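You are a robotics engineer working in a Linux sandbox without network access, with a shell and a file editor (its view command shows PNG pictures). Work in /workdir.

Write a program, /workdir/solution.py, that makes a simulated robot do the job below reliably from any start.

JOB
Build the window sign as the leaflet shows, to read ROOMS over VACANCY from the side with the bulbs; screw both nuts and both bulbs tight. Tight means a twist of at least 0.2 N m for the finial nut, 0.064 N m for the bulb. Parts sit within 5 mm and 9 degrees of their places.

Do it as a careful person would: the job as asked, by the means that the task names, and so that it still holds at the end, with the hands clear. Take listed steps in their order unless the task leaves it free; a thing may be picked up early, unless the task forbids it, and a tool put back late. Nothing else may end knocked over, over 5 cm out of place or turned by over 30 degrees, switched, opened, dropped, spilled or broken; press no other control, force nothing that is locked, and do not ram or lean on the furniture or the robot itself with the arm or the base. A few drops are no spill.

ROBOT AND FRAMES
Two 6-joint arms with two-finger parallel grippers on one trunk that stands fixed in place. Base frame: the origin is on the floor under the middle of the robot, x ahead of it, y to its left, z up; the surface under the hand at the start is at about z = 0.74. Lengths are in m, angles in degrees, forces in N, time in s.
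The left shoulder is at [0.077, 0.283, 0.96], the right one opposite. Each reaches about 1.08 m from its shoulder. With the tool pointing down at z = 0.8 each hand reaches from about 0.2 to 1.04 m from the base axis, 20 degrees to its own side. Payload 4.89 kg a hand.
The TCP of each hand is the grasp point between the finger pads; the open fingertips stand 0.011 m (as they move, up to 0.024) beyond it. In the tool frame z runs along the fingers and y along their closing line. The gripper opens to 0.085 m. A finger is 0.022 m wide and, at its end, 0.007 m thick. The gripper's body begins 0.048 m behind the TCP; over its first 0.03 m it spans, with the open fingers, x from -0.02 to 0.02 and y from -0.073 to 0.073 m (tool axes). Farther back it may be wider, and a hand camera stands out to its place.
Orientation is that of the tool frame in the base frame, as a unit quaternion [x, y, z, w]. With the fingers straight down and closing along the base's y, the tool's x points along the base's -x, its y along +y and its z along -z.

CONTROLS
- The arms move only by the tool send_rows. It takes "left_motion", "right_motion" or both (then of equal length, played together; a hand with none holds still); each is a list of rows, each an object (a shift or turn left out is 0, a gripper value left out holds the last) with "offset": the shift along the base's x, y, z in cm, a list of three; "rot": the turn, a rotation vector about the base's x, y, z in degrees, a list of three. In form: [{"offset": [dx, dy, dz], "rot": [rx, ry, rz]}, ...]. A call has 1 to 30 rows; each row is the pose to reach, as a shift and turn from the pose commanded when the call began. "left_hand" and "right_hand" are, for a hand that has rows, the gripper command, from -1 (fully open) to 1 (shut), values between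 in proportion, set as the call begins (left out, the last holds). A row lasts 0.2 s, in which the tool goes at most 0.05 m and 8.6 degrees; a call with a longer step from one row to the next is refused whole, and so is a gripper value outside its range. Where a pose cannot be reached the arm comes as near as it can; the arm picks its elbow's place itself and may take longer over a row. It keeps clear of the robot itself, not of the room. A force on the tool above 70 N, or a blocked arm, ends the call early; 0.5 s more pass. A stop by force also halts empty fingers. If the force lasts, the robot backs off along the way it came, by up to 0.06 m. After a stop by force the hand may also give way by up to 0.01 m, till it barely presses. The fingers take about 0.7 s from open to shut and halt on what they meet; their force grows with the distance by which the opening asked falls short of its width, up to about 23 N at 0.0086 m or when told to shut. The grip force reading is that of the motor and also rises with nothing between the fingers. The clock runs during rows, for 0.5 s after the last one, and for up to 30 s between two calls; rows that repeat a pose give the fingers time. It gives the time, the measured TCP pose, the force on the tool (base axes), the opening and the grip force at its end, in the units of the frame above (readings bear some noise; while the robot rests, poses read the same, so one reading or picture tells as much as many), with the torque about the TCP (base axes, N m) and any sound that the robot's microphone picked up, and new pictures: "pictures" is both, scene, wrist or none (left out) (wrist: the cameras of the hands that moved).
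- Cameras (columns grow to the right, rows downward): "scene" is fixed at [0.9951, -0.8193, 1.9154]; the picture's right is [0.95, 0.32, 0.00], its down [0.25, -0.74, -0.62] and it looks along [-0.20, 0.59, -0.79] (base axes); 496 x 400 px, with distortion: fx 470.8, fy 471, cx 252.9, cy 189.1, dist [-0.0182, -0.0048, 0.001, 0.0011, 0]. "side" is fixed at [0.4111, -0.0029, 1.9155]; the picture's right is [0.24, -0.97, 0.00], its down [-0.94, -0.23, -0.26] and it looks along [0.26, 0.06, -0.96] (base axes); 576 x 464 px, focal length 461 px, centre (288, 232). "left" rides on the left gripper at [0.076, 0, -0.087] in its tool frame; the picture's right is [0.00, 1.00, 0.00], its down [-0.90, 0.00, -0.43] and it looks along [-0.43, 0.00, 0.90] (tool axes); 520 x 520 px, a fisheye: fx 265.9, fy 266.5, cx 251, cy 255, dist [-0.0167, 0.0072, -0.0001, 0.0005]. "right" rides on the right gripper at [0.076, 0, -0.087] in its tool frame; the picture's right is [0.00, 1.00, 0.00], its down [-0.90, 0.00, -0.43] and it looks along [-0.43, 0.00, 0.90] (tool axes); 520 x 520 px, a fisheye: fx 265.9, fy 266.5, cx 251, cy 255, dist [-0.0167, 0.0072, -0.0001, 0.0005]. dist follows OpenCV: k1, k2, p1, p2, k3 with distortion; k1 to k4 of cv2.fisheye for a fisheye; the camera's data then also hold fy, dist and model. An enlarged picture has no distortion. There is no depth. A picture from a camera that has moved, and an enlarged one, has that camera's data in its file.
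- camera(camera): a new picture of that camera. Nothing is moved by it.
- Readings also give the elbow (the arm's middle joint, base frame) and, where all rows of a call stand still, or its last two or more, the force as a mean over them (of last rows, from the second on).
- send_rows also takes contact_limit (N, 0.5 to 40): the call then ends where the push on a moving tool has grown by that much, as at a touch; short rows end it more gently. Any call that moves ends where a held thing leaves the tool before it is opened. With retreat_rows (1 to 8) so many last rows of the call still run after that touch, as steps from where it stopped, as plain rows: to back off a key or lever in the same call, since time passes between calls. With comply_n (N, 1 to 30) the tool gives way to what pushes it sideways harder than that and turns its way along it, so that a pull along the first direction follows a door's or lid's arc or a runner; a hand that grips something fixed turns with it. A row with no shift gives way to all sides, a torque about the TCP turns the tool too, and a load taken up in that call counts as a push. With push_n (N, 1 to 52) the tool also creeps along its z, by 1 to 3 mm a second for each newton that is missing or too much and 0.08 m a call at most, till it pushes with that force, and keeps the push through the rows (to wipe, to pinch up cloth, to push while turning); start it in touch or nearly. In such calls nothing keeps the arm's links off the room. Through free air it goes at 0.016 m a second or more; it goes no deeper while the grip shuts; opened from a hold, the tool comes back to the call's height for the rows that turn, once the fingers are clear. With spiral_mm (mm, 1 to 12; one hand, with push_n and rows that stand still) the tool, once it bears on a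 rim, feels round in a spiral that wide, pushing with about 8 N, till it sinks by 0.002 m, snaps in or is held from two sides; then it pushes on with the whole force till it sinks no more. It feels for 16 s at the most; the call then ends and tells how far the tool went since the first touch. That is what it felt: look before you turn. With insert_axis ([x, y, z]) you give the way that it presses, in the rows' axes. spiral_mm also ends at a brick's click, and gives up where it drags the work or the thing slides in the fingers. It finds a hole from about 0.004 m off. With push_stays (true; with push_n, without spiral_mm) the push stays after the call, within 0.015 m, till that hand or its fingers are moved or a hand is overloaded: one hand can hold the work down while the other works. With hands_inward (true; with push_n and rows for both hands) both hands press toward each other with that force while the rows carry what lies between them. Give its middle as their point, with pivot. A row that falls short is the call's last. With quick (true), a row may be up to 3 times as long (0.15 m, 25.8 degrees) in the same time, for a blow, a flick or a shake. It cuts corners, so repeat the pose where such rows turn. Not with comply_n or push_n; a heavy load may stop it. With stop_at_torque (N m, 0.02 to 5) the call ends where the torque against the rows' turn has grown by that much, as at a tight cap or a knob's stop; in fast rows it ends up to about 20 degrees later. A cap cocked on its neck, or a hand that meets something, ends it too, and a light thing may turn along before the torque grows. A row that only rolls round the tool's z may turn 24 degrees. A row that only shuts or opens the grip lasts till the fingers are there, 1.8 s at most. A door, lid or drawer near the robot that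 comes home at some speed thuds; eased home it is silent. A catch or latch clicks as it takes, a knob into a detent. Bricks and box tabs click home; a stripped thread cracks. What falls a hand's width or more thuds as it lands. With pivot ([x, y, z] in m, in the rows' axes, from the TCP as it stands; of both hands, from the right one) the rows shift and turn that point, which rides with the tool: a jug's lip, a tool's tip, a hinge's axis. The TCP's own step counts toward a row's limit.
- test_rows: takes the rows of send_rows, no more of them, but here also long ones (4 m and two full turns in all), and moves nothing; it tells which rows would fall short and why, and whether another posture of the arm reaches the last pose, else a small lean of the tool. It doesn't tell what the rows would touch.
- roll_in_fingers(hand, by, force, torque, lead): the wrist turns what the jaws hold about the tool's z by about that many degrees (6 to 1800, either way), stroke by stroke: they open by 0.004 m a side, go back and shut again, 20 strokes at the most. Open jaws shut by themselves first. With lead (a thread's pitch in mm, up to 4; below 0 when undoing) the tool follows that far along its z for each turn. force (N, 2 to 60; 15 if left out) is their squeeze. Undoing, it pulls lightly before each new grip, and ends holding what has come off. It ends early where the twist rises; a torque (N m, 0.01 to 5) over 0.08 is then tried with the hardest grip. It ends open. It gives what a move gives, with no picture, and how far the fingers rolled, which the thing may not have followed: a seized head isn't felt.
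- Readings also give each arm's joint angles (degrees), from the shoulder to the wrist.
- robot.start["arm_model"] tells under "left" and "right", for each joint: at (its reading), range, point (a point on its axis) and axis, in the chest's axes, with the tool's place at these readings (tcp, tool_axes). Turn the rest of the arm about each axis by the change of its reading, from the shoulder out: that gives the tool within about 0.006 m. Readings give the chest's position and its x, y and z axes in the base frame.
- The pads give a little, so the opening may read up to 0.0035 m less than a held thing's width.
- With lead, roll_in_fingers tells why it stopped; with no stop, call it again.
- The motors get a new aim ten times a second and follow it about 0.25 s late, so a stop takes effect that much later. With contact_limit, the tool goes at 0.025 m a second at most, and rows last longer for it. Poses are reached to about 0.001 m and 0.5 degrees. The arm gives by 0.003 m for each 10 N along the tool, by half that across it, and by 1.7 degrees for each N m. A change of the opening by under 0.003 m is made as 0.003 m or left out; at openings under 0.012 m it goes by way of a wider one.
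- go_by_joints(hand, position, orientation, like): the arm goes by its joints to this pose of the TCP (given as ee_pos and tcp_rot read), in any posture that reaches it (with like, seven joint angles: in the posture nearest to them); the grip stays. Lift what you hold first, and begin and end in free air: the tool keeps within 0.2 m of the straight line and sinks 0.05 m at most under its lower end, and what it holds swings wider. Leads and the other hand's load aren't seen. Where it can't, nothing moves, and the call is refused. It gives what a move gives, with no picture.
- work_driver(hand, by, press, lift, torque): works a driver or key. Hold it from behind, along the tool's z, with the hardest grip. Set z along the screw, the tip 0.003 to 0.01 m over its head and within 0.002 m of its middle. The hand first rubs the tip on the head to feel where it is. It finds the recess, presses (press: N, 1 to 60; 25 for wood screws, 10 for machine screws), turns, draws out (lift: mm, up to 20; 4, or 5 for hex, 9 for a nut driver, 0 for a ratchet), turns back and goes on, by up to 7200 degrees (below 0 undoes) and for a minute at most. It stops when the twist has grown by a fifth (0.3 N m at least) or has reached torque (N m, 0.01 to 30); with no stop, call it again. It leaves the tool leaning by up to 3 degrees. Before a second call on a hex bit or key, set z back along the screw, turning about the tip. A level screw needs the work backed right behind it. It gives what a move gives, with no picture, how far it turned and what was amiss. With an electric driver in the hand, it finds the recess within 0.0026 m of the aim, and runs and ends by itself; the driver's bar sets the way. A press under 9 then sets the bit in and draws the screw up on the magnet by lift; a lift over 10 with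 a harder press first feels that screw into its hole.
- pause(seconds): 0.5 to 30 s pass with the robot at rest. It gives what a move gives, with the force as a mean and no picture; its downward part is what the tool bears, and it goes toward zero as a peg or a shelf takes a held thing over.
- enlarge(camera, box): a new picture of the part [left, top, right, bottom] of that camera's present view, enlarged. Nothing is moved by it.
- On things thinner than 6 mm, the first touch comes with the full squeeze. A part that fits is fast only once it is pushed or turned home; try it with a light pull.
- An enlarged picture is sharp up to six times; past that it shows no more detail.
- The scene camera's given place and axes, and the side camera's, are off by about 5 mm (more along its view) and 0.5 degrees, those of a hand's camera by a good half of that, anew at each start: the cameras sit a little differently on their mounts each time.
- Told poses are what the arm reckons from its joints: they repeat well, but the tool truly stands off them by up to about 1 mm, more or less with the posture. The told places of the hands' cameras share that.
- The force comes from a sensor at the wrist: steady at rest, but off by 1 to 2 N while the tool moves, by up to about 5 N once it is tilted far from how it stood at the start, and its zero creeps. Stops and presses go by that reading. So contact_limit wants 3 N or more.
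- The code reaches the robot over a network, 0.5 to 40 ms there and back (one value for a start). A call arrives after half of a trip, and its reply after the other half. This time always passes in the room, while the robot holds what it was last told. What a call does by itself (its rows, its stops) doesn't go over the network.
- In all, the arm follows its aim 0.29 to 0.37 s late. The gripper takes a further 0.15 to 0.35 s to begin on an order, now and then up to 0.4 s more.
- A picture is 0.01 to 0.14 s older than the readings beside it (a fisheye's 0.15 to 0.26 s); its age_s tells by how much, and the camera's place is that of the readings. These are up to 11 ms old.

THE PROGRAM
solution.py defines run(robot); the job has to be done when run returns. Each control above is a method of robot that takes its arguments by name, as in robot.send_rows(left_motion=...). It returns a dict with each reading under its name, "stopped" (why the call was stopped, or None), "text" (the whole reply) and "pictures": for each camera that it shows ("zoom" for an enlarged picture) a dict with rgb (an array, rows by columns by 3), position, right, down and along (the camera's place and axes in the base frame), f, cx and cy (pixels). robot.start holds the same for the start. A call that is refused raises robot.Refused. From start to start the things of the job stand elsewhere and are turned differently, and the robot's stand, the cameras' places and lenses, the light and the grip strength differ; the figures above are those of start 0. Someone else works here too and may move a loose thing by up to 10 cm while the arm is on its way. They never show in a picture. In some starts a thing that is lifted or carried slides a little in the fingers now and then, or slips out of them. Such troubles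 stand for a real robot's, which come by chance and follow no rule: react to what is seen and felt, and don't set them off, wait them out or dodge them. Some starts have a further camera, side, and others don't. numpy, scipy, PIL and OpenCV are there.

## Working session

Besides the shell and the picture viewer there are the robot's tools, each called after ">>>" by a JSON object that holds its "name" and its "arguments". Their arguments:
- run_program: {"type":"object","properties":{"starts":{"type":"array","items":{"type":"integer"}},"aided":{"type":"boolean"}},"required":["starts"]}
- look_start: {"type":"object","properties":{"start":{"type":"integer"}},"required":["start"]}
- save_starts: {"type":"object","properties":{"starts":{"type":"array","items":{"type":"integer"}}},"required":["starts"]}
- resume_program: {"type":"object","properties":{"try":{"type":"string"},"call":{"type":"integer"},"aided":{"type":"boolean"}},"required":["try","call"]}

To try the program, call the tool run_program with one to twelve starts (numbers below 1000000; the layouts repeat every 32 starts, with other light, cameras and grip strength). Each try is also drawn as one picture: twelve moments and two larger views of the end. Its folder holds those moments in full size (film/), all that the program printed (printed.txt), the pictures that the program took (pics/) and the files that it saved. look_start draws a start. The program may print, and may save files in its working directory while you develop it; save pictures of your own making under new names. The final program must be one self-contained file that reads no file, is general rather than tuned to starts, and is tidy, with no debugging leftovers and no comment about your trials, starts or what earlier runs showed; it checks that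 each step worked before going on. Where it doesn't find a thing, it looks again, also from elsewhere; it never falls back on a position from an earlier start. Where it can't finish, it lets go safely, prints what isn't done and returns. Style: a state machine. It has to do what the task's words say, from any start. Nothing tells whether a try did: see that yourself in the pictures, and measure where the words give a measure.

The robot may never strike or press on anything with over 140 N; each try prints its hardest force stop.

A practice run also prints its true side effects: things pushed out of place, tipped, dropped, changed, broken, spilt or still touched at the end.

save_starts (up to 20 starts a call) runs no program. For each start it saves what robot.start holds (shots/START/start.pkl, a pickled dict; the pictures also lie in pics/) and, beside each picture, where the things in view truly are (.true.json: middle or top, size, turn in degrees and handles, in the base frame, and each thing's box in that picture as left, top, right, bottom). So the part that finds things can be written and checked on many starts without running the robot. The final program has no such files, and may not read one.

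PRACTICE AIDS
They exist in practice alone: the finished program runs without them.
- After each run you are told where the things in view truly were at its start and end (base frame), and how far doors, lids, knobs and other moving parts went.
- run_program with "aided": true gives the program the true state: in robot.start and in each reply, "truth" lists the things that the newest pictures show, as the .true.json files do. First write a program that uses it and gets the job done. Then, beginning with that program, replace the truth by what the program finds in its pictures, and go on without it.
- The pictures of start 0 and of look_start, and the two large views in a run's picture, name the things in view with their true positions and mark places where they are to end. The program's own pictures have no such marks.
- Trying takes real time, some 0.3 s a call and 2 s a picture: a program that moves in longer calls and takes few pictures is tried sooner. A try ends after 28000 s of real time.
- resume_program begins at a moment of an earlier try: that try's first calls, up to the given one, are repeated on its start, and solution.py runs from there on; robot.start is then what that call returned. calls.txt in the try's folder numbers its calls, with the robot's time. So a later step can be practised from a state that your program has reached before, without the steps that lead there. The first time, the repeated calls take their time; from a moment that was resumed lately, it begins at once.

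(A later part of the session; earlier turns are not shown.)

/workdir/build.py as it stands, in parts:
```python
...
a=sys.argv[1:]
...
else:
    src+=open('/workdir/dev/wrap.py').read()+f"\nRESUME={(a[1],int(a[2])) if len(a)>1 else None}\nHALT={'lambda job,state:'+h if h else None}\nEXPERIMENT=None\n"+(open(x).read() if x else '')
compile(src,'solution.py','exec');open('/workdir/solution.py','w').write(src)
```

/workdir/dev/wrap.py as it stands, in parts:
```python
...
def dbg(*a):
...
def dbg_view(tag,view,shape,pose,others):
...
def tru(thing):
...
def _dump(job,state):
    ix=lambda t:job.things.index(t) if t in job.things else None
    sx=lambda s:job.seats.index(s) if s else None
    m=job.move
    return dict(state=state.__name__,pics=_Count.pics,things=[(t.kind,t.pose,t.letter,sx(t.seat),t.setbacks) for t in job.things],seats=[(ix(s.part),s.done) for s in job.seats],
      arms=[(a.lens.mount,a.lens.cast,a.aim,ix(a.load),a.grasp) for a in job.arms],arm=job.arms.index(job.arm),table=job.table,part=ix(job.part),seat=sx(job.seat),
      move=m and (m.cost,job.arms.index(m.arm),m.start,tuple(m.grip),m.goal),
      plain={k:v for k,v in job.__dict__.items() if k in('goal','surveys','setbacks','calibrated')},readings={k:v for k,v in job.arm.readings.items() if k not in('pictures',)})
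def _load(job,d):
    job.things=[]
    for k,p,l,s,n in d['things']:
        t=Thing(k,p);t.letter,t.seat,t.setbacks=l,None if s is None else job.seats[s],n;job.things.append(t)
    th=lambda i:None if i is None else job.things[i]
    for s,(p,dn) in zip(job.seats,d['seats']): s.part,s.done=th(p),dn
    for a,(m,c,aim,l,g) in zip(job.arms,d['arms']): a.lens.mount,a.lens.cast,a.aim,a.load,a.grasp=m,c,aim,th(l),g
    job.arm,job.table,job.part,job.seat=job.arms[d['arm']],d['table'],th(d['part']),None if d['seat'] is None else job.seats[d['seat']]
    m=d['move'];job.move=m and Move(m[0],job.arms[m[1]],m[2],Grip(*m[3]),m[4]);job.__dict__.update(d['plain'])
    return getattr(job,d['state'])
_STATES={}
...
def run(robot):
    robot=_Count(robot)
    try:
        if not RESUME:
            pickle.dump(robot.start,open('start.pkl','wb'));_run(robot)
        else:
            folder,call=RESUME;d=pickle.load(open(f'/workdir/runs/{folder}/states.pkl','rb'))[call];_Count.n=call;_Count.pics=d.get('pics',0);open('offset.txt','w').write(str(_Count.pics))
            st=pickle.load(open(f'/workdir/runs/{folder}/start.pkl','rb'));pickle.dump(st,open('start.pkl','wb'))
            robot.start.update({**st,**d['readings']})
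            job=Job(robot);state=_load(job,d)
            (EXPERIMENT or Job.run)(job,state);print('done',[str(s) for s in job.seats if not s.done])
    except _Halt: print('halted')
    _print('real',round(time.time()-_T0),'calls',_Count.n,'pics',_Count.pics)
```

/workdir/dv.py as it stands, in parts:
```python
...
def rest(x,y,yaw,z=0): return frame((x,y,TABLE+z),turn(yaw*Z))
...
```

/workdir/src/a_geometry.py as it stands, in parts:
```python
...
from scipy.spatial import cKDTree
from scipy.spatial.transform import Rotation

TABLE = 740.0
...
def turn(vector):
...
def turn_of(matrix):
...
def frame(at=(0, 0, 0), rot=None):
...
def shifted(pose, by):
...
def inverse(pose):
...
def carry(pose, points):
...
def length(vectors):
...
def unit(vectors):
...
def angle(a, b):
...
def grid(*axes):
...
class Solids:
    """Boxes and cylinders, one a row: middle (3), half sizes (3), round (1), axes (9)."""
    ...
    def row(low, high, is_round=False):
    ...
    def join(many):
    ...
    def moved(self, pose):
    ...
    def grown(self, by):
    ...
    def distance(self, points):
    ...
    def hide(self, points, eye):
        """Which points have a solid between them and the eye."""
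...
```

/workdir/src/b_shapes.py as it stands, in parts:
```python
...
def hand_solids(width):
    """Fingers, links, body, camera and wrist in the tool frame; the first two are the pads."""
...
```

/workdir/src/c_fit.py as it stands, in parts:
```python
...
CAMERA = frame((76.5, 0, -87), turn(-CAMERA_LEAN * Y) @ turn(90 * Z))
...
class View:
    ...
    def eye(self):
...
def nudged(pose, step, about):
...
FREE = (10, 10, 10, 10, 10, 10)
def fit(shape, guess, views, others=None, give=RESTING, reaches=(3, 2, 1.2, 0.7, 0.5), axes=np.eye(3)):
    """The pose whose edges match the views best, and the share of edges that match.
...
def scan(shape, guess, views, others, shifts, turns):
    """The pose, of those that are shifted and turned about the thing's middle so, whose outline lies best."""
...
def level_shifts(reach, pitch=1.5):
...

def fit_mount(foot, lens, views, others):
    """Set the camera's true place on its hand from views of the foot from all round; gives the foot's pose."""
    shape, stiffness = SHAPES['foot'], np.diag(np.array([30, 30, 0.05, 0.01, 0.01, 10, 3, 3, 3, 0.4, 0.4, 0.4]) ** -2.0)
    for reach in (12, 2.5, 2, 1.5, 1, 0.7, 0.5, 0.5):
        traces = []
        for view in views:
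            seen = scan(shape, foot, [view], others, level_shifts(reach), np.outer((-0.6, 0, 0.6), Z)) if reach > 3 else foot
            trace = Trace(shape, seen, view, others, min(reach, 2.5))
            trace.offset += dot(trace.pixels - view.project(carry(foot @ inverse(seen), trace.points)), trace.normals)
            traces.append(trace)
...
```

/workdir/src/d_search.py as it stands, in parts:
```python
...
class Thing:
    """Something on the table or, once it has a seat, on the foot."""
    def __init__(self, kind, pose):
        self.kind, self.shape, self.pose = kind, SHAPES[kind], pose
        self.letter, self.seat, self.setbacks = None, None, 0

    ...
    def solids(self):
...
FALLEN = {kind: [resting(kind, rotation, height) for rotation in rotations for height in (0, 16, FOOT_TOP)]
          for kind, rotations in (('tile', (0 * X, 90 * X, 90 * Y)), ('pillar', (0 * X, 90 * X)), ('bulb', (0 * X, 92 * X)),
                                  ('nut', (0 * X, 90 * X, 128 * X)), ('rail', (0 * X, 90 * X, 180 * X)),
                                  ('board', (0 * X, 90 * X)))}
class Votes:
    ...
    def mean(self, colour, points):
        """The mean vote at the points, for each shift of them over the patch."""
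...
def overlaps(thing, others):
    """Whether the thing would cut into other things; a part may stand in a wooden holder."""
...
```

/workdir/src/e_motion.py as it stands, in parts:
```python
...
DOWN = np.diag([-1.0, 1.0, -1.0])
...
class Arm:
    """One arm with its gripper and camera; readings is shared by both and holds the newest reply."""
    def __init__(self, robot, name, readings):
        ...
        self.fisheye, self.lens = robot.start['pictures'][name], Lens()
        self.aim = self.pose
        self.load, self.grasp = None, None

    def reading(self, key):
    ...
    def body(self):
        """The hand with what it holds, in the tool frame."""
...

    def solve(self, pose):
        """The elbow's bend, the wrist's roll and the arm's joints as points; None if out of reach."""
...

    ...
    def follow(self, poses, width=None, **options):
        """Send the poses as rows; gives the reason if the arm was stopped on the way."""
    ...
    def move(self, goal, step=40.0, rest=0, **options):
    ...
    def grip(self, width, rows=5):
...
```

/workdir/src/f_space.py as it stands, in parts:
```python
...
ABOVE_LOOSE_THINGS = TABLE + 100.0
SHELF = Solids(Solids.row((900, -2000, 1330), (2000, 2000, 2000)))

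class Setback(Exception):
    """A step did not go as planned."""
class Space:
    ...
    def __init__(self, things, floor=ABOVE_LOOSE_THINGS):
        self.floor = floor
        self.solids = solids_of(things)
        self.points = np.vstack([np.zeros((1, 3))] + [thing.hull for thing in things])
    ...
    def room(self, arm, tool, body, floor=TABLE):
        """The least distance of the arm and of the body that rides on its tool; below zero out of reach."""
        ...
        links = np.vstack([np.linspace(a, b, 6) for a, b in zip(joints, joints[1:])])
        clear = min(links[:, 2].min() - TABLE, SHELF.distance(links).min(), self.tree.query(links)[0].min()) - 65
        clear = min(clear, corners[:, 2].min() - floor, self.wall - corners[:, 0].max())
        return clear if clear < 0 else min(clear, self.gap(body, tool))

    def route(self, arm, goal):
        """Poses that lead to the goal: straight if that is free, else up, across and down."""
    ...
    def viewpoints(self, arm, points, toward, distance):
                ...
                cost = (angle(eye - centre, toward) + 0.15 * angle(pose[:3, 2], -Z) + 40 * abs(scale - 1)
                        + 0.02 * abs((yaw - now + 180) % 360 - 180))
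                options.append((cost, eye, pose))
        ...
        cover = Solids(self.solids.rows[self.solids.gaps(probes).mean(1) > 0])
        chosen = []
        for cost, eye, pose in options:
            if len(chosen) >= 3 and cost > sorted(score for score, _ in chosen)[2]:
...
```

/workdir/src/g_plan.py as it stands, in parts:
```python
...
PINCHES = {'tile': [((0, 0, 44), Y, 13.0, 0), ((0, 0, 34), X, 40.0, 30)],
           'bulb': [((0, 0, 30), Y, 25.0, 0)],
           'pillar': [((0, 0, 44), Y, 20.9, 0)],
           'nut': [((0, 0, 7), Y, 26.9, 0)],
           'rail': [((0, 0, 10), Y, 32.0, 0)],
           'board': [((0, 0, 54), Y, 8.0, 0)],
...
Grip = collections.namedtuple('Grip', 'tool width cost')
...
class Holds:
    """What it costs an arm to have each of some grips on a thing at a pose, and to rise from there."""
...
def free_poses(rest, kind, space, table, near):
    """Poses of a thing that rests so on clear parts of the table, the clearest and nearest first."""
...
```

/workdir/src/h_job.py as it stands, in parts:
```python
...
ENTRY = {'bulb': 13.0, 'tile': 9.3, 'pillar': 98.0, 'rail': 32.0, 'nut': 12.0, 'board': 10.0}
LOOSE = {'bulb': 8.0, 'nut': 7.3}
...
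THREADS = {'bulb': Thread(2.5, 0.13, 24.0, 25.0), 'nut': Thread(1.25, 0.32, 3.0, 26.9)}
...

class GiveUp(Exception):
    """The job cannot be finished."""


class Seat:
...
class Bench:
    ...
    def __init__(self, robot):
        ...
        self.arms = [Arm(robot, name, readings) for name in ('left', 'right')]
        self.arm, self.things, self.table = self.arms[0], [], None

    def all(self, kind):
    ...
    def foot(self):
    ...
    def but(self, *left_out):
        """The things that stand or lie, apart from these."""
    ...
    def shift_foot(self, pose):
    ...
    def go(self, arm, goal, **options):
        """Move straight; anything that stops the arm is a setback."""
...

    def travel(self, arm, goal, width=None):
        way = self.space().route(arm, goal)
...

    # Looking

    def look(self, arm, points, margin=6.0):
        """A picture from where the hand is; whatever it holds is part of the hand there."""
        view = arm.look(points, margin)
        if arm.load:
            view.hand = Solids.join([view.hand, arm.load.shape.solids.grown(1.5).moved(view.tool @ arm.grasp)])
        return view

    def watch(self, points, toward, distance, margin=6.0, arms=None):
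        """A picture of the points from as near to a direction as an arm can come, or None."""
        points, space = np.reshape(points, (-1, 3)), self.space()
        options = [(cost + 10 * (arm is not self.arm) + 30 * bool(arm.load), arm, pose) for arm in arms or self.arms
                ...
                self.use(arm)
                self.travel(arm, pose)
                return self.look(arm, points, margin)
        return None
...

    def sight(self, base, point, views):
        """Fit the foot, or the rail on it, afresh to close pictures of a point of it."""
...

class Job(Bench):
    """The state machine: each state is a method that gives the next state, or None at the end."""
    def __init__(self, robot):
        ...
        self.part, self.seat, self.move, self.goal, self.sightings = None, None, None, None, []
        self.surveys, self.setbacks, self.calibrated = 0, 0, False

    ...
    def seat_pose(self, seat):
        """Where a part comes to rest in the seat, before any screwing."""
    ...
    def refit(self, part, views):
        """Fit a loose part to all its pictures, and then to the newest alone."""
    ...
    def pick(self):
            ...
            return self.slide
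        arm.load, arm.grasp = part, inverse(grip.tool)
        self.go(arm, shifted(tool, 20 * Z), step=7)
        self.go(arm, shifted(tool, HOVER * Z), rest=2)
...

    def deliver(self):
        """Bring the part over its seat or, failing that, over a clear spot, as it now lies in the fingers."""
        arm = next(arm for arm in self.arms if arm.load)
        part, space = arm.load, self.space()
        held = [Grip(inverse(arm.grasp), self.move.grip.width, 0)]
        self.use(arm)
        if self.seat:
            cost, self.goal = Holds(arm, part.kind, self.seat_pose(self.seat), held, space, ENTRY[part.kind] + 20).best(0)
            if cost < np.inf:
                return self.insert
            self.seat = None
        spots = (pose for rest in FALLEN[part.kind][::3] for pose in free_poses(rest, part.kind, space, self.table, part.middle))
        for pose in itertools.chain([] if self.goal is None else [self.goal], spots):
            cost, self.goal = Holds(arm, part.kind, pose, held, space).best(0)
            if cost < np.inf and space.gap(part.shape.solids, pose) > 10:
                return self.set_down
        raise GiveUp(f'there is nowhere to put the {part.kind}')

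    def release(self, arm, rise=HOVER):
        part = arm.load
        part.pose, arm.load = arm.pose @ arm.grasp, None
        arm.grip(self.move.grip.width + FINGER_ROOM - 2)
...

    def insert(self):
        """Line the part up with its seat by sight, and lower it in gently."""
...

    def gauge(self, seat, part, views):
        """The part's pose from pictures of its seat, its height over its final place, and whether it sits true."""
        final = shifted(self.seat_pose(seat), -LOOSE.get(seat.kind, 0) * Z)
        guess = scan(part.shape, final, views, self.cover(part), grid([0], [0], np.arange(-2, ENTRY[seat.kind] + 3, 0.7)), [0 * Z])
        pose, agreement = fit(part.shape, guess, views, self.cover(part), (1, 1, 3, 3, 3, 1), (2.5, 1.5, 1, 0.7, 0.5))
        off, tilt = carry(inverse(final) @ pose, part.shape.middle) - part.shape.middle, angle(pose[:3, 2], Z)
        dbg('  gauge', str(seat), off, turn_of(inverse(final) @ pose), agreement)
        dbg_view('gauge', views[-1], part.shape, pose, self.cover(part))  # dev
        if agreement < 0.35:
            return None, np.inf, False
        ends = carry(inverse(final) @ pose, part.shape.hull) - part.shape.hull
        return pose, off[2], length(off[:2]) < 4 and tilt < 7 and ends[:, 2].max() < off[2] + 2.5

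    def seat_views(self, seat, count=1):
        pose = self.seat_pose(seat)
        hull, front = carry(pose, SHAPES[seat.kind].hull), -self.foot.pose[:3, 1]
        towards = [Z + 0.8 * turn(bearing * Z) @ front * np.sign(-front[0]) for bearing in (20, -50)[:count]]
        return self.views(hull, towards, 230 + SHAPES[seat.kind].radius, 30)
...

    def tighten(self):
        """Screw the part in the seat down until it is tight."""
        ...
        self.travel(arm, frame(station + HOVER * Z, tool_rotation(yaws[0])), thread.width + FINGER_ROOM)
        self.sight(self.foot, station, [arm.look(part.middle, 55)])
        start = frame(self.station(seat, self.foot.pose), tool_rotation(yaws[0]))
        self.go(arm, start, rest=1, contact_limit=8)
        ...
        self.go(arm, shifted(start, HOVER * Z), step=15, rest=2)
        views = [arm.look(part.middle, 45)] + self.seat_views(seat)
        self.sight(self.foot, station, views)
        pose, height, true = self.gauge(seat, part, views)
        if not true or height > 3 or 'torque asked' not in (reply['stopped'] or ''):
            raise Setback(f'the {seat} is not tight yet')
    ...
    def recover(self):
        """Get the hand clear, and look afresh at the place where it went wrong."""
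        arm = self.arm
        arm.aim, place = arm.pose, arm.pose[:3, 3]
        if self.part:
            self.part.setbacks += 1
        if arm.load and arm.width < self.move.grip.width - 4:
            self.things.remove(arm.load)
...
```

View /tmp/a.png

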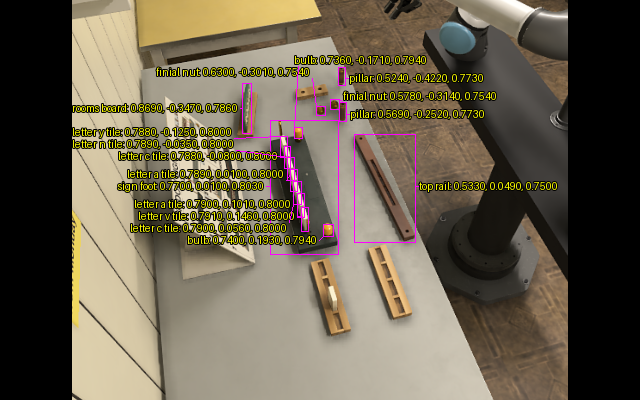

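```bash
cd /workdir && cat > ed.py <<'E'
import re
def sub(f,a,b,n=1):
    f='/workdir/'+f;s=open(f).read();assert s.count(a)>=1,(f,a);assert n==0 or s.count(a)==n,(s.count(a),a);open(f,'w').write(s.replace(a,b))
def block(f,start,end,new):
    "replace from the text start up to (not including) the text end"
    f='/workdir/'+f;s=open(f).read();assert s.count(start)==1,(s.count(start),start);i=s.index(start);j=s.index(end,i+len(start)) if end else len(s);open(f,'w').write(s[:i]+new+s[j:])
A,B,C,D,M,S,P,J=['src/'+n+'.py' for n in('a_geometry','b_shapes','c_fit','d_search','e_motion','f_space','g_plan','h_job')]
W='dev/wrap.py'
E
python - <<'E'
from ed import *
# ---- the other arm as an obstacle
sub(M,"""        self.aim = self.pose
        self.load, self.grasp = None, None
""","""        self.aim, self.rest, self.other = self.pose, frame((400, 560 * self.side, 1100), DOWN), None
        self.load, self.grasp, self.slid = None, None, False
""")
sub(M,"""    def solve(self, pose):""","""    def balls(self):
        \"\"\"Middles and radii of balls that wrap the arm where it waits: at rest, or where it is if it holds a thing.\"\"\"
        tool = self.aim if self.load else self.rest
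        joints = np.vstack([carry(tool, -120 * Z), (self.solve(tool) or self.solve(self.rest))[2], self.shoulder])
        links = np.vstack([np.linspace(a, b, 6) for a, b in zip(joints, joints[1:])])
        corners = carry(tool, self.body.corners)
        held = carry(tool @ self.grasp, self.load.shape.skin[::9]) if self.load else corners[:1]
        return np.vstack([links, corners, held]), np.r_[np.full(len(links), 70), np.full(len(corners) + len(held), 30)]

    def solve(self, pose):""")
sub(S,"SHELF = Solids(Solids.row((900, -2000, 1330), (2000, 2000, 2000)))","SHELF_AND_CHEST = Solids([Solids.row((900, -2000, 1330), (2000, 2000, 2000)), Solids.row((-200, -420, 0), (150, 420, 980))])")
sub(S,"""    \"\"\"The room that these things, the table, the wall and the shelf leave to an arm.\"\"\"""","""    \"\"\"The room that these things, the furniture and the other arm leave to an arm.\"\"\"""")
sub(S,"        self.floor = floor\n","        self.floor, self.balls = floor, functools.cache(Arm.balls)\n")
sub(S,"""        clear = min(links[:, 2].min() - TABLE, SHELF.distance(links).min(), self.tree.query(links)[0].min()) - 65
        clear = min(clear, corners[:, 2].min() - floor, self.wall - corners[:, 0].max())
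""","""        middles, radii = self.balls(arm.other)
        clear = min(links[:, 2].min() - TABLE, SHELF_AND_CHEST.distance(links).min(), self.tree.query(links)[0].min(),
                    (cdist(links, middles) - radii).min()) - 65
        clear = min(clear, corners[:, 2].min() - floor, self.wall - corners[:, 0].max(), corners[:, 0].min() - 200,
                    (cdist(corners, middles) - radii).min())
""")
sub(A,"from scipy.spatial.transform","from scipy.spatial.distance import cdist\nfrom scipy.spatial.transform")
sub(S,"+ 0.02 * abs((yaw - now + 180) % 360 - 180))","+ 0.02 * abs((yaw - now + 180) % 360 - 180) + 0.1 * max(-arm.side * eye[1] - 100, 0))")
sub(S,"""        chosen = []
""","""        if arm.other.load:
            cover = Solids.join([cover, hand_solids(round(arm.other.width)).moved(arm.other.aim)])
        chosen = []
""")
sub(J,"""        self.arm, self.things, self.table = self.arms[0], [], None
""","""        self.arms[0].other, self.arms[1].other = self.arms[::-1]
        self.arm, self.things, self.table = self.arms[0], [], None
""")
block(J,"    def travel(self","    # Looking",'''    def travel(self, arm, goal, width=None, within=5.0):
        way = self.space().route(arm, goal)
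        if way is None:
            raise Setback('there is no free way for the hand')
        stopped = arm.follow(way + [goal] * 2, width)
        if stopped or length(arm.pose[:3, 3] - goal[:3, 3]) > within:
            raise Setback(stopped or 'the hand fell short')

    def park(self, arm):
        if length(arm.aim[:3, 3] - arm.rest[:3, 3]) > 20:
            self.travel(arm, arm.rest)

    def use(self, arm):
        self.arm = arm
        if not arm.other.load:
            self.park(arm.other)

''')
block(J,"    def look(self, arm, points","    def watch(",'''    def look(self, arm, points, margin=6.0):
        """A picture from where the hand is; its load, and the other hand if that has one, hide part of the view."""
        view = arm.look(points, margin)
        if arm.load:
            view.hand = Solids.join([view.hand, arm.load.shape.solids.grown(1.5).moved(view.tool @ arm.grasp)])
        if arm.other.load:
            view.hand = Solids.join([view.hand, hand_solids(round(arm.other.width)).grown(3).moved(arm.other.pose)])
        return view

''')
sub(J,"""                self.travel(arm, pose)
                return self.look(arm, points, margin)""","""                self.travel(arm, pose, within=np.inf)
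                return self.look(arm, points, margin)""")
# ---- a local search over tilts
sub(C,"""def fit_mount(""",'''def tumble(shape, guess, views, others):
    """Like fit, for a thing that may be tilted any way and a good bit off the guess."""
    span, tilts = np.arange(-9, 9.1, 1.5), min(np.degrees(5 / shape.radius), 6) * np.arange(-4, 5)
    pose = scan(shape, guess, views, others, grid(span, span, span), grid(tilts, tilts, [0]))
    pose = scan(shape, pose, views, others, grid(span, span, span) / 3, np.outer(tilts / 2, Z))
    return fit(shape, pose, views, others, FREE, (2.5, 1.5, 1, 0.7, 0.5))


def fit_mount(''')
sub(D,"self.letter, self.seat, self.setbacks = None, None, 0","self.letter, self.seat, self.home, self.setbacks = None, None, None, 0")
# ---- sighting and regarding
block(J,"    def sight(self","class Job(",'''    def vantage(self, arm, tool, base):
        """The nearest pose, turned like the tool, from which the camera sees an end of the foot or rail; with that end."""
        space, skin = self.space(), base.shape.skin[base.shape.skin_normals[:, 2] > 0.9]
        ends = [carry(base.pose, skin[side * skin[:, 0] > 165] + Z) for side in (-1, 1)]
        cover, hand = self.cover(base), Solids(np.delete(arm.body.rows, len(hand_solids(0).rows) - 1, 0)).grown(4)
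        span, best = np.arange(-200, 201, 40), (-np.inf, None, None)
        for shift in sorted(grid(span, span, (40, 80, 130, 180)), key=length):
            pose, merit = shifted(tool, shift), -length(shift) / 600
            camera = pose @ CAMERA
            if merit + 0.7 < best[0]:
                break
            for end in ends:
                seen = angle(end - camera[:3, 3], camera[:3, 2]) < 35
                seen[seen] = ~Solids.join([cover, hand.moved(pose)]).hide(end[seen], camera[:3, 3])
                if merit + min(seen.mean(), 0.7) > best[0] and space.room(arm, pose, arm.body, space.floor - 15) > 15:
                    best = merit + min(seen.mean(), 0.7), pose, end
        if best[1] is None:
            raise Setback(f'the hand cannot look at the {base.kind}')
        return best[1:]

    def sight(self, base, views):
        """Fit the foot, or the rail on it, afresh to close pictures; from a single one it is looked for more widely."""
        shape, others, give = base.shape, self.cover(base), (2, 2, 0.5, 0.02, 0.02, 0.3)
        guess = scan(shape, base.pose, views, others, level_shifts(6, 0.75), [0 * Z]) if len(views) == 1 else base.pose
        pose, agreement = fit(shape, guess, views, others, give, (1.5, 1, 0.7, 0.5))
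        dbg('  sight', base.kind, carry(pose, shape.middle) - base.middle, turn_of(pose @ inverse(base.pose))[2], agreement)
        dbg_view('sight', views[-1], shape, pose, others)  # dev
        if agreement < 0.35:
            raise Setback(f'the {base.kind} is not where it was')
        if base.kind == 'foot':
            self.shift_foot(pose)
        base.pose = pose

    def regard(self, arm, points=np.zeros((0, 3)), pivot=0.7):
        """A picture of the load and of the points, from which the load's place in the fingers is taken."""
        load, shape = arm.load, arm.load.shape
        if arm.width < self.least_width(arm):
            raise Setback(f'the {load.kind} has left the fingers')
        view = arm.look(np.vstack([carry(arm.pose @ arm.grasp, shape.hull), points]))
        load.pose, axes = view.tool @ arm.grasp, view.tool[:3, :3]
        others, reaches = self.cover(load), (2.2, 1.5, 1, 0.7, 0.5)
        pose, agreement = fit(shape, load.pose, [view], others, (1, 0.7, 1, 0.3, pivot, 0.3), reaches, axes)
        first = agreement  # dev
        if agreement < 0.8:
            span, turns = np.arange(-16, 16.1, 0.8), pivot * np.arange(-30, 31, 2.5)
            slid = scan(shape, load.pose, [view], others, grid(span, [0], span) @ axes.T, np.outer(turns, axes[:, 1]))
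            other = fit(shape, slid, [view], others, (4, 0.7, 4, 0.5, 5 * pivot, 0.5), reaches[1:], axes)
            if other[1] > agreement + 0.08:
                pose, agreement = other
        shift, tilt = carry(pose, shape.middle) - load.middle, turn_of(pose @ inverse(load.pose))
        dbg('  regard', shift @ axes, tilt @ axes, first, agreement, arm.width)
        dbg_view('regard', view, shape, pose, others)  # dev
        arm.slid |= length(shift) > 2.5 or length(tilt) > 1.5 or agreement < 0.6
        if agreement < 0.25:
            raise Setback(f'the {load.kind} cannot be made out in the fingers')
        arm.grasp, load.pose = inverse(view.tool) @ pose, pose
        view.hand = Solids.join([view.hand, shape.solids.grown(1.5).moved(pose)])
        return view

    def glance(self, arm):
        """Take the tilt of a load that has slid from a picture of the other hand, which sees it from the side."""
        load, shape, axes = arm.load, arm.load.shape, arm.pose[:3, :3]
        side = axes[:, 1] * np.sign(axes[:, 1] @ (arm.other.shoulder - load.middle))
        view = self.watch(load.hull, side + 0.4 * Z, 280 + shape.radius, 25, [arm.other])
        self.use(arm)
        if view:
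            span, others = np.arange(-9, 9.1, 1.0), self.cover(load)
            guess = scan(shape, load.pose, [view], others, grid(span, [0], span) @ axes.T,
                         np.outer(np.arange(-20, 21, 1.5), axes[:, 1]))
            pose, agreement = fit(shape, guess, [view], others, (3, 1, 3, 0.1, 4, 0.1), (2, 1.2, 0.7, 0.5), axes)
            dbg('  glance', (carry(pose, shape.middle) - load.middle) @ axes, turn_of(pose @ inverse(load.pose)) @ axes, agreement, angle(view.eye - load.middle, side), angle(pose[:3, 2], Z), tru(load))
            dbg_view('glance', view, shape, pose, others)  # dev
            if agreement > 0.55:
                arm.grasp = inverse(arm.pose) @ shifted(pose, -(carry(pose, shape.middle) - load.middle) @ axes[:, 1] * axes[:, 1])
                self.regard(arm, pivot=0.1)
        arm.slid = False

    @staticmethod
    def least_width(arm):
        """An opening below which the fingers no longer hold their load."""
        return 0.5 * min(width for _, _, width, _ in PINCHES[arm.load.kind])


''')
block(J,"PECKS = ","\n\n\nclass GiveUp","""
# Sideways offsets of whole attempts at a seat, and of the nudges within one; along the pads and across them.
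ATTEMPTS = [(0, 0), (0, 0), (2, 0), (-2, 0), (0, 1.6), (0, -1.6)]
NUDGES = [(0, 0.7), (0, -0.7), (0.7, 0), (-0.7, 0), (0.7, 1.1), (-0.7, -1.1), (-0.7, 1.1), (0.7, -1.1), (1.4, 0), (-1.4, 0)]""")
sub(J,"self.surveys, self.setbacks, self.calibrated = 0, 0, False","self.surveys, self.attempts, self.setbacks, self.calibrated = 0, 0, 0, False")
sub(J,"""        arm.load, arm.grasp = part, inverse(grip.tool)
""","""        arm.load, arm.grasp, arm.slid, self.attempts = part, inverse(grip.tool), False, 0
        if part.hull[:, 2].min() < TABLE + 10 and np.abs(part.pose[2, :3]).max() > 0.995:
            part.home = part.pose
""")
block(J,"    def deliver(self","    def release(",'''    def deliver(self):
        """Choose where the part goes as it now lies in the fingers: into its seat or, failing that, to a clear spot."""
        arm = next(arm for arm in self.arms if arm.load)
        part, space = arm.load, self.space()
        held = [Grip(inverse(arm.grasp), self.move.grip.width, 0)]
        self.use(arm)
        if self.seat:
            cost, goal = Holds(arm, part.kind, self.seat_pose(self.seat), held, space, ENTRY[part.kind] + 20).best(0)
            if cost < np.inf:
                self.goal = inverse(self.base(self.seat).pose) @ goal
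                return self.approach
            self.seat = self.goal = None
        spots = (pose for rest in FALLEN[part.kind][::3] for pose in free_poses(rest, part.kind, space, self.table, part.middle))
        for pose in itertools.chain([pose for pose in (self.goal, part.home) if pose is not None], spots):
            cost, goal = Holds(arm, part.kind, pose, held, space).best(0)
            if cost < np.inf and not overlaps(Thing(part.kind, pose), self.but()):
                self.goal = goal
                return self.set_down
        raise GiveUp(f'there is nowhere to put the {part.kind}')

''')
block(J,"    def insert(self","    def gauge(",'''    def over_seat(self, height):
        """The tool pose that holds the part so high over where it first meets its seat."""
        lift = height + ENTRY[self.seat.kind] - LOOSE.get(self.seat.kind, 0)
        return shifted(self.base(self.seat).pose @ self.goal @ inverse(self.arm.grasp), lift * Z)

    def approach(self):
        """Find the seat afresh with the hand turned as it will be there, and the part's place in the fingers."""
        arm, base = self.arm, self.base(self.seat)
        pose, end = self.vantage(arm, self.over_seat(0), base)
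        dbg('  vantage', pose[:3, 3] - self.over_seat(0)[:3, 3])
        self.travel(arm, pose)
        self.regard(arm)
        if arm.slid and self.part.kind in ('tile', 'board'):
            self.glance(arm)
        self.sightings = [self.look(arm, end, 45)]
        self.sight(base, self.sightings)
        self.travel(arm, self.over_seat(20))
        return self.insert

    def insert(self):
        """Line the part up with its seat by sight, and lower it in gently."""
        arm, part, base = self.arm, self.part, self.base(self.seat)
        self.regard(arm)
        self.square(arm, self.over_seat(8), 0.11 if part.shape.radius > 150 else 0.3 if part.shape.radius > 60 else 1.0)
        arm.slid = arm.slid and part.kind in ('tile', 'board')
        view = self.regard(arm, part.pose[:3, 3] + grid((-35, 35), (-35, 35), (-15,)))
        if arm.slid:
            return self.deliver
        self.sight(base, self.sightings + [view])
        along = unit(np.cross(arm.aim[:3, 1], Z))
        axes, entry = np.array([along, np.cross(Z, along)]), ENTRY[part.kind] - LOOSE.get(part.kind, 0)
        way = (base.pose @ self.goal)[:3, 3] - part.pose[:3, 3] + ATTEMPTS[self.attempts] @ axes
        way[:2] += INJECT if 'INJECT' in globals() else 0  # dev
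        dbg('  peck', self.attempts, way, turn_of(part.pose @ inverse(base.pose @ self.goal)))
        self.lower(arm, shifted(arm.aim, way + 0.3 * Z), entry, axes)
        self.regard(arm)
        underside = part.shape.hull[part.shape.hull[:, 2] < 2]
        height = (carry(part.pose, underside) - carry(base.pose @ self.goal, underside))[:, 2].max()
        dbg('  height', height)
        if height < 2 + 0.02 * part.shape.radius:
            self.release(arm)
            return self.inspect
        self.go(arm, shifted(arm.aim, (entry + 20 - min(height, entry) / 2) * Z), step=5)
        self.attempts, arm.slid = self.attempts + 1, True
        if self.attempts == len(ATTEMPTS):
            self.seat = self.goal = None
            raise Setback(f'the {part.kind} does not go into its seat')
        return self.deliver

    def square(self, arm, tool, within):
        """Come to a pose, anew until the hand's yaw is within so much of it."""
        aim = tool
        for attempt in range(12):
            self.go(arm, aim, rest=3)
            error = turn_of(arm.pose @ inverse(tool))[2]
            dbg('  square', error)
            if abs(error) < within:
                break
            aim = nudged(aim, np.r_[0, 0, 0, -0.4 * error * Z], aim[:3, 3])
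            self.go(arm, nudged(aim, np.r_[4 * Z, 1.5 * Z], aim[:3, 3]))

    def lower(self, arm, bottom, entry, axes):
        """Lower the load as far as it will go; where it catches, feel round for the way on."""
        self.go(arm, shifted(bottom, (entry + 2.5) * Z), rest=1)
        nudges, lowest, target = iter(NUDGES), np.inf, bottom
        while True:
            stopped = arm.move(target, step=2 if entry < 40 else 4, rest=2, contact_limit=6)
            left = arm.pose[2, 3] - bottom[2, 3]
            dbg('  lowered', left, (arm.pose[:3, 3] - bottom[:3, 3])[:2], turn_of(arm.pose @ inverse(bottom)), arm.reading('force'), arm.reading('moment'), stopped and stopped[30:40])
            if left < lowest - 1.5:
                nudges, lowest, bottom = iter(NUDGES), left, target
            nudge = next(nudges, None)
            if left < 1.5 or nudge is None or arm.width < self.least_width(arm):
                return
            target = shifted(bottom, nudge @ axes)
            arm.follow([shifted(arm.aim, 1.2 * Z), shifted(target, (left + 1.2) * Z)])

''')
block(J,"    def gauge(","    def seat_views(",'''    def gauge(self, seat, part, views):
        """The part's pose from pictures of its seat, or None, and its height over its final place if it sits true."""
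        shape, others = part.shape, self.cover(part)
        final = shifted(self.seat_pose(seat), -LOOSE.get(seat.kind, 0) * Z)
        guess = scan(shape, final, views, others, grid([0], [0], np.arange(-1, ENTRY[seat.kind] + 3, 0.7)), [0 * Z])
        pose, agreement = fit(shape, guess, views, others, (1, 1, 3, 3, 3, 1), (2.5, 1.5, 1, 0.7, 0.5))
        if agreement < 0.6:
            pose, agreement = max((pose, agreement), tumble(shape, pose, views, others), key=lambda option: option[1])
        off = carry(inverse(final) @ pose, shape.hull) - shape.hull
        dbg('  gauge', str(seat), off.mean(0), turn_of(inverse(final) @ pose), agreement)
        dbg_view('gauge', views[-1], shape, pose, others)  # dev
        if agreement < 0.5:
            return None, np.inf
        true = length(off.mean(0)[:2]) < 4 and angle(pose[:3, 2], Z) < 6 and np.ptp(off[:, 2]) < 5
        return pose, off[:, 2].mean() if true else np.inf

''')
block(J,"    def seat_views(","    def tighten(",'''    def examine_seat(self, seat, part):
        """Gauge a seat from where the hand is and from the front; in doubt, from further sides too."""
        hull, front = carry(self.seat_pose(seat), part.shape.hull), self.foot.pose[:3, 1]
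        views = [self.look(self.arm, hull, 25)]
        for bearing in (20, -50, 80):
            toward = Z + 0.8 * turn(bearing * Z) @ front * np.sign(-front[0])
            views += self.views(hull, [toward], 230 + part.shape.radius, 30, [self.arm] if bearing == 20 else None)
            pose, height = self.gauge(seat, part, views)
            if height < np.inf and len(views) > 1:
                break
        return pose, height

    def lose(self, part, pose):
        """Note that a part is not in its seat, but at a pose or, with None, nobody knows where."""
        if part.seat:
            part.seat.part, part.seat.done, part.seat = None, False, None
        if pose is None:
            self.things.remove(part)
        else:
            part.pose = pose

    def inspect(self):
        """See that the part that was let go sits in its seat."""
        part, seat = self.part, self.seat
        pose, height = self.examine_seat(seat, part)
        if height > LOOSE.get(seat.kind, 0) + 3:
            self.lose(part, pose)
            raise Setback(f'the {seat} does not sit')
        part.pose, part.seat, seat.part, seat.done = pose, seat, part, seat.kind not in THREADS
        return self.choose

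''')
sub(J,"""        self.sight(self.foot, station, [arm.look(part.middle, 55)])
""","""        middle = part.middle
        self.refit(part, [arm.look(part.hull, 12)])
        part.pose, shift = shifted(part.pose, middle - part.middle), (part.middle - middle) * (1, 1, 0)
        self.shift_foot(shifted(self.foot.pose, shift))
""")
sub(J,"""        views = [arm.look(part.middle, 45)] + self.seat_views(seat)
        self.sight(self.foot, station, views)
        pose, height, true = self.gauge(seat, part, views)
        if not true or height > 3 or""","""        pose, height = self.examine_seat(seat, part)
        if height > 3 or""")
sub(J,"if arm.load and arm.width < self.move.grip.width - 4:","if arm.load and arm.width < self.least_width(arm):")
sub(J,"        arm = self.arm\n        arm.aim, place","        arm = self.arm.other if self.arm.other.load else self.arm\n        arm.aim, place")
sub(W,"arms=[(a.lens.mount,a.lens.cast,a.aim,ix(a.load),a.grasp) for a in job.arms]","homes=[t.home for t in job.things],slid=[a.slid for a in job.arms],arms=[(a.lens.mount,a.lens.cast,a.aim,ix(a.load),a.grasp) for a in job.arms]")
sub(W,"    th=lambda i:","    for t,h in zip(job.things,d.get('homes',[])): t.home=h\n    for a,h in zip(job.arms,d.get('slid',[])): a.slid=h\n    th=lambda i:")
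sub(W,"'surveys','setbacks'","'surveys','attempts','setbacks'")
sub(W,"    return getattr(job,d['state'])","    return getattr(job,{'insert':'deliver','approach':'deliver','pick':'examine','plan':'examine'}.get(d['state'],d['state']))")
E
cat > /tmp/x.py <<'E'
def EXPERIMENT(job,state):
    global INJECT
    class Again(Exception): pass
    def release(arm): 
        job.go(arm,shifted(arm.aim,60*Z),step=6);raise Again
    job.release=release
    for INJECT in [(0,0),(0,0),(0.8,0),(-0.8,0),(0,0.8),(0,-0.8),(1.3,0.5),(-1,-1)]:
        dbg('INJECT',INJECT);job.attempts=0
        try: Job.run(job,job.deliver)
        except Again: pass
E
python build.py dev 019_start33 444 -h "job.setbacks>0" -x /tmp/x.py
```

```text
(no output)
```

>>> {"name": "resume_program", "arguments": {"try": "019_start33", "call": 444, "aided": true}}

```text
start 33: the program ran to its end; ended at 1255 s after 158 calls; force stops 0; side effects: sign rail is still touched; picture: runs/021_start33/film.png
truly, at the start (base frame, m): sign foot middle [0.735, 0.077, 0.803], turned -89.0 degrees; letter v tile middle [0.858, 0.446, 0.772], turned 94.0 degrees; letter a tile middle [0.912, 0.205, 0.772], turned -165.0 degrees; letter c tile middle [0.763, 0.54, 0.772], turned -171.0 degrees; letter a tile middle [0.686, 0.373, 0.772], turned -175.0 degrees; letter n tile middle [0.555, 0.302, 0.772], turned -110.0 degrees; letter c tile middle [0.506, 0.093, 0.772], turned -66.0 degrees; letter y tile middle [0.913, 0.481, 0.772], turned -78.0 degrees; top rail middle [0.603, 0.013, 0.75], turned -80.0 degrees; rooms board middle [0.885, -0.224, 0.786], turned -116.0 degrees; pillar middle [0.533, -0.344, 0.773], turned -147.0 degrees; pillar middle [0.702, -0.229, 0.773], turned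 -152.0 degrees; finial nut middle [0.537, -0.22, 0.754], turned 28.0 degrees; bulb middle [0.86, -0.412, 0.752], turned 91.0 degrees; finial nut middle [0.58, -0.295, 0.754], turned -173.0 degrees; bulb middle [0.789, -0.313, 0.752], turned 41.0 degrees
truly, at the end (base frame, m): sign foot middle [0.734, 0.076, 0.803], turned -89.0 degrees; letter v tile middle [0.751, 0.211, 0.8], turned -89.0 degrees; letter a tile middle [0.753, 0.077, 0.8], turned -89.0 degrees; letter c tile middle [0.753, 0.121, 0.8], turned -89.0 degrees; letter a tile middle [0.752, 0.167, 0.8], turned -89.0 degrees; letter n tile middle [0.754, 0.032, 0.8], turned -89.0 degrees; letter c tile middle [0.755, -0.014, 0.8], turned -89.0 degrees; letter y tile middle [0.757, -0.059, 0.8], turned -89.0 degrees; top rail middle [0.833, 0.273, 0.917], turned -88.0 degrees; rooms board middle [0.885, -0.224, 0.786], turned -116.0 degrees; pillar middle [0.759, -0.105, 0.801], turned -77.0 degrees; pillar middle [0.751, 0.258, 0.801], turned -158.0 degrees; finial nut middle [0.537, -0.22, 0.754], turned 28.0 degrees; bulb middle [0.699, 0.257, 0.794], turned -170.0 degrees; finial nut middle [0.58, -0.295, 0.754], turned -173.0 degrees; bulb middle [0.706, -0.107, 0.794], turned -153.0 degrees
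[602] approach: the hand fell short
[602] halted
real 420 calls 602 pics 167
```

```bash
cd /workdir && cat runs/021*/log.txt | grep -v -e regard -e "^@" | cut -c1-130 | head -90; python zp.py 021 3 0.8 2 5
```

```text
INJECT (0,0)
  vantage [120 200 80]
  TRUE 445 rooms board [885 -224 786] -116.00 0
  TRUE 445 finial nut [537 -220 754] 28.00 0
  TRUE 445 finial nut [580 -295 754] -173.00 0
  sight foot [-0.62 0.1 -0.04] 0.03 0.73
  square -0.21
  square -0.04
  sight foot [0.22 0 0.01] 0.07 0.77
  peck 0 [0.47 -0.83 -38.92] [-0.19 -0.03 -0.05]
  lowered -0.06 [-0.22 0.44] [-0.07 -0 -0.13] [-0.1 0.1 -1.1] [0.04 -0.02 0.02] None
  height 0.35
INJECT (0,0)
  vantage [120 200 80]
  sight foot [0.21 0.06 -0.04] -0.03 0.74
  square -0.10
  sight foot [-0.03 0.01 -0.02] -0.01 0.78
  peck 0 [0.28 -1.44 -38.8] [-0.2 0 0]
  lowered -0.02 [-0.27 0.98] [-0.04 0.01 -0.1] [0.7 -0.6 -1] [0.09 0.09 0] None
  height 0.96
INJECT (0.80,0)
  vantage [120 200 80]
  sight foot [-0.29 -0.16 -0.02] 0.00 0.75
  square -0.10
  sight foot [0.16 0 0.01] 0.05 0.78
  peck 0 [1.14 -1.11 -38.69] [-0.15 0 -0.07]
  lowered 0.00 [0 1] [-0.02 0.01 -0.1] [0.4 -0.5 -1.7] [0.08 0.04 0.02] None
  height 1.37
INJECT (-0.80,0)
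  vantage [120 200 80]
  sight foot [0 -0.06 -0.01] -0.04 0.73
  square -0.12
  square -0.12
  square 0.04
  sight foot [0.06 0.02 0.01] 0.01 0.77
  peck 0 [-1 -1.3 -39] [-0.1 0.03 0.13]
  lowered 19.55 [0.58 0.74] [0.16 0.03 -0.21] [1.5 0 -1.9] [0.1 0.04 -0.01]  the force
  lowered 19.55 [0.58 0.74] [0.16 0.03 -0.13] [1 -0.2 0.1] [0.16 0.03 0] the force 
  lowered 19.55 [0.48 0.74] [-0 -0.13 -0.05] [4.2 0.2 -2] [0.19 -0.02 -0.01] the force 
  lowered 19.65 [0.48 0.74] [-0 -0.13 -0.05] [1 0.2 -1.9] [0.08 -0.03 0.03] the force 
  lowered 19.45 [0.48 0.64] [0.16 -0.13 -0.05] [1 -0.4 0.5] [0.13 0.06 -0.03] the force 
  lowered 19.45 [0.68 0.64] [0.16 0.36 -0.05] [-1.5 1.9 0.4] [0.24 0.04 0] the force 
  lowered 19.45 [0.38 0.64] [0.16 -0.45 -0.05] [3 0.8 0.7] [0.17 -0.06 -0.03] the force 
  lowered 19.45 [0.58 0.64] [-0 0.03 -0.05] [3.3 1 0.3] [0.11 0.02 0.01] the force 
  lowered 19.45 [0.48 0.64] [0.08 -0.05 -0.05] [2 -0.1 -1.7] [0.1 0.07 0] the force 
  lowered 19.45 [0.68 0.64] [0.08 -0.21 -0.05] [1.3 3.1 -0.6] [0.12 0.06 -0.01] the force 
  lowered 19.45 [0.48 0.64] [-0 -0.13 -0.05] [3 0.8 -0.5] [0.1 0.01 0] the force 
  height 19.73
  vantage [120 200 80]
  sight foot [-0.05 0.2 -0.02] -0.02 0.73
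  square 0.14
  square 0.14
  square 0.14
  square -0.18
  square -0.18
  square 0.14
  square 0.14
  square -0.18
  square 0.14
  square -0.02
  sight foot [0.06 0.02 0.01] 0.01 0.78
  peck 1 [0.35 0.75 -38.88] [-0.04 0.2 0.07]
  lowered 25.31 [-1.46 -1.2] [0.65 0.21 0.27] [0.7 -1.1 1.2] [0.45 -0.01 0.01] the force 
  lowered 9.71 [0.54 -0.5] [-0.08 0.12 -0.22] [0.3 -0.9 1.3] [0.35 0.03 0.06]  the force
  lowered 9.71 [0.34 -0.31] [-0.32 0.03 0.03] [-2.1 -2.3 -1.4] [0.33 0.12 0.08] the force 
  lowered 1.21 [-0.06 0.29] [-1.37 -0.06 -0.05] [-0.2 -0.2 1] [-0.36 -0.01 0.06] None
  height 4.24
INJECT (0,0.80)
  vantage [120 200 80]
  sight foot [0.22 -0.15 -0.06] 0.00 0.75
  square -0.30
  square 0.19
  square 0.19
  square -0.14
  square -0.14
  square 0.02
  sight foot [-0.15 -0.03 -0.07] -0.03 0.77
  peck 0 [-1.43 -0.35 -39.31] [-0.2 -0.09 0.16]
  lowered 0.22 [1.05 0.89] [-0.28 -0.1 -0.06] [0.2 0.2 -0.7] [0.04 0 0.01] None
  height 0.07
INJECT (0,-0.80)
  vantage [120 200 80]
  sight foot [-0.36 -0.15 -0.04] 0.01 0.73
  square 0.07
  sight foot [0.05 0 -0.02] 0.02 0.78
  peck 0 [-0.65 -1.77 -39.19] [-0.29 -0.28 0.19]
  lowered 19.78 [0.8 1.22] [0.05 -0.31 0.08] [0.3 0.4 -0.3] [0.23 0 -0.02]  the force
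  lowered 19.78 [0.8 1.32] [-0.03 0.09 0.07] [-1.2 1.9 0.1] [0.45 0.09 0.06] the force 
  lowered 19.68 [0.4 1.32] [0.05 -0.15 -0.01] [-0.1 0.4 0.1] [0.09 -0.02 0.01] the force 
  lowered 19.68 [0.6 1.32] [-0.03 -0.24 -0.01] [0.7 3.5 -0.7] [0.02 0 0] the force Traceback (most recent call last):
  File "/workdir/zp.py", line 11, in <module>
    for f in (not raw and sorted(glob.glob(f'{run}/ov{n:04d}*.jpg'))) or [allf[n-1-off]]:
                                                                          ~~~~^^^^^^^^^
IndexError: list index out of range
```

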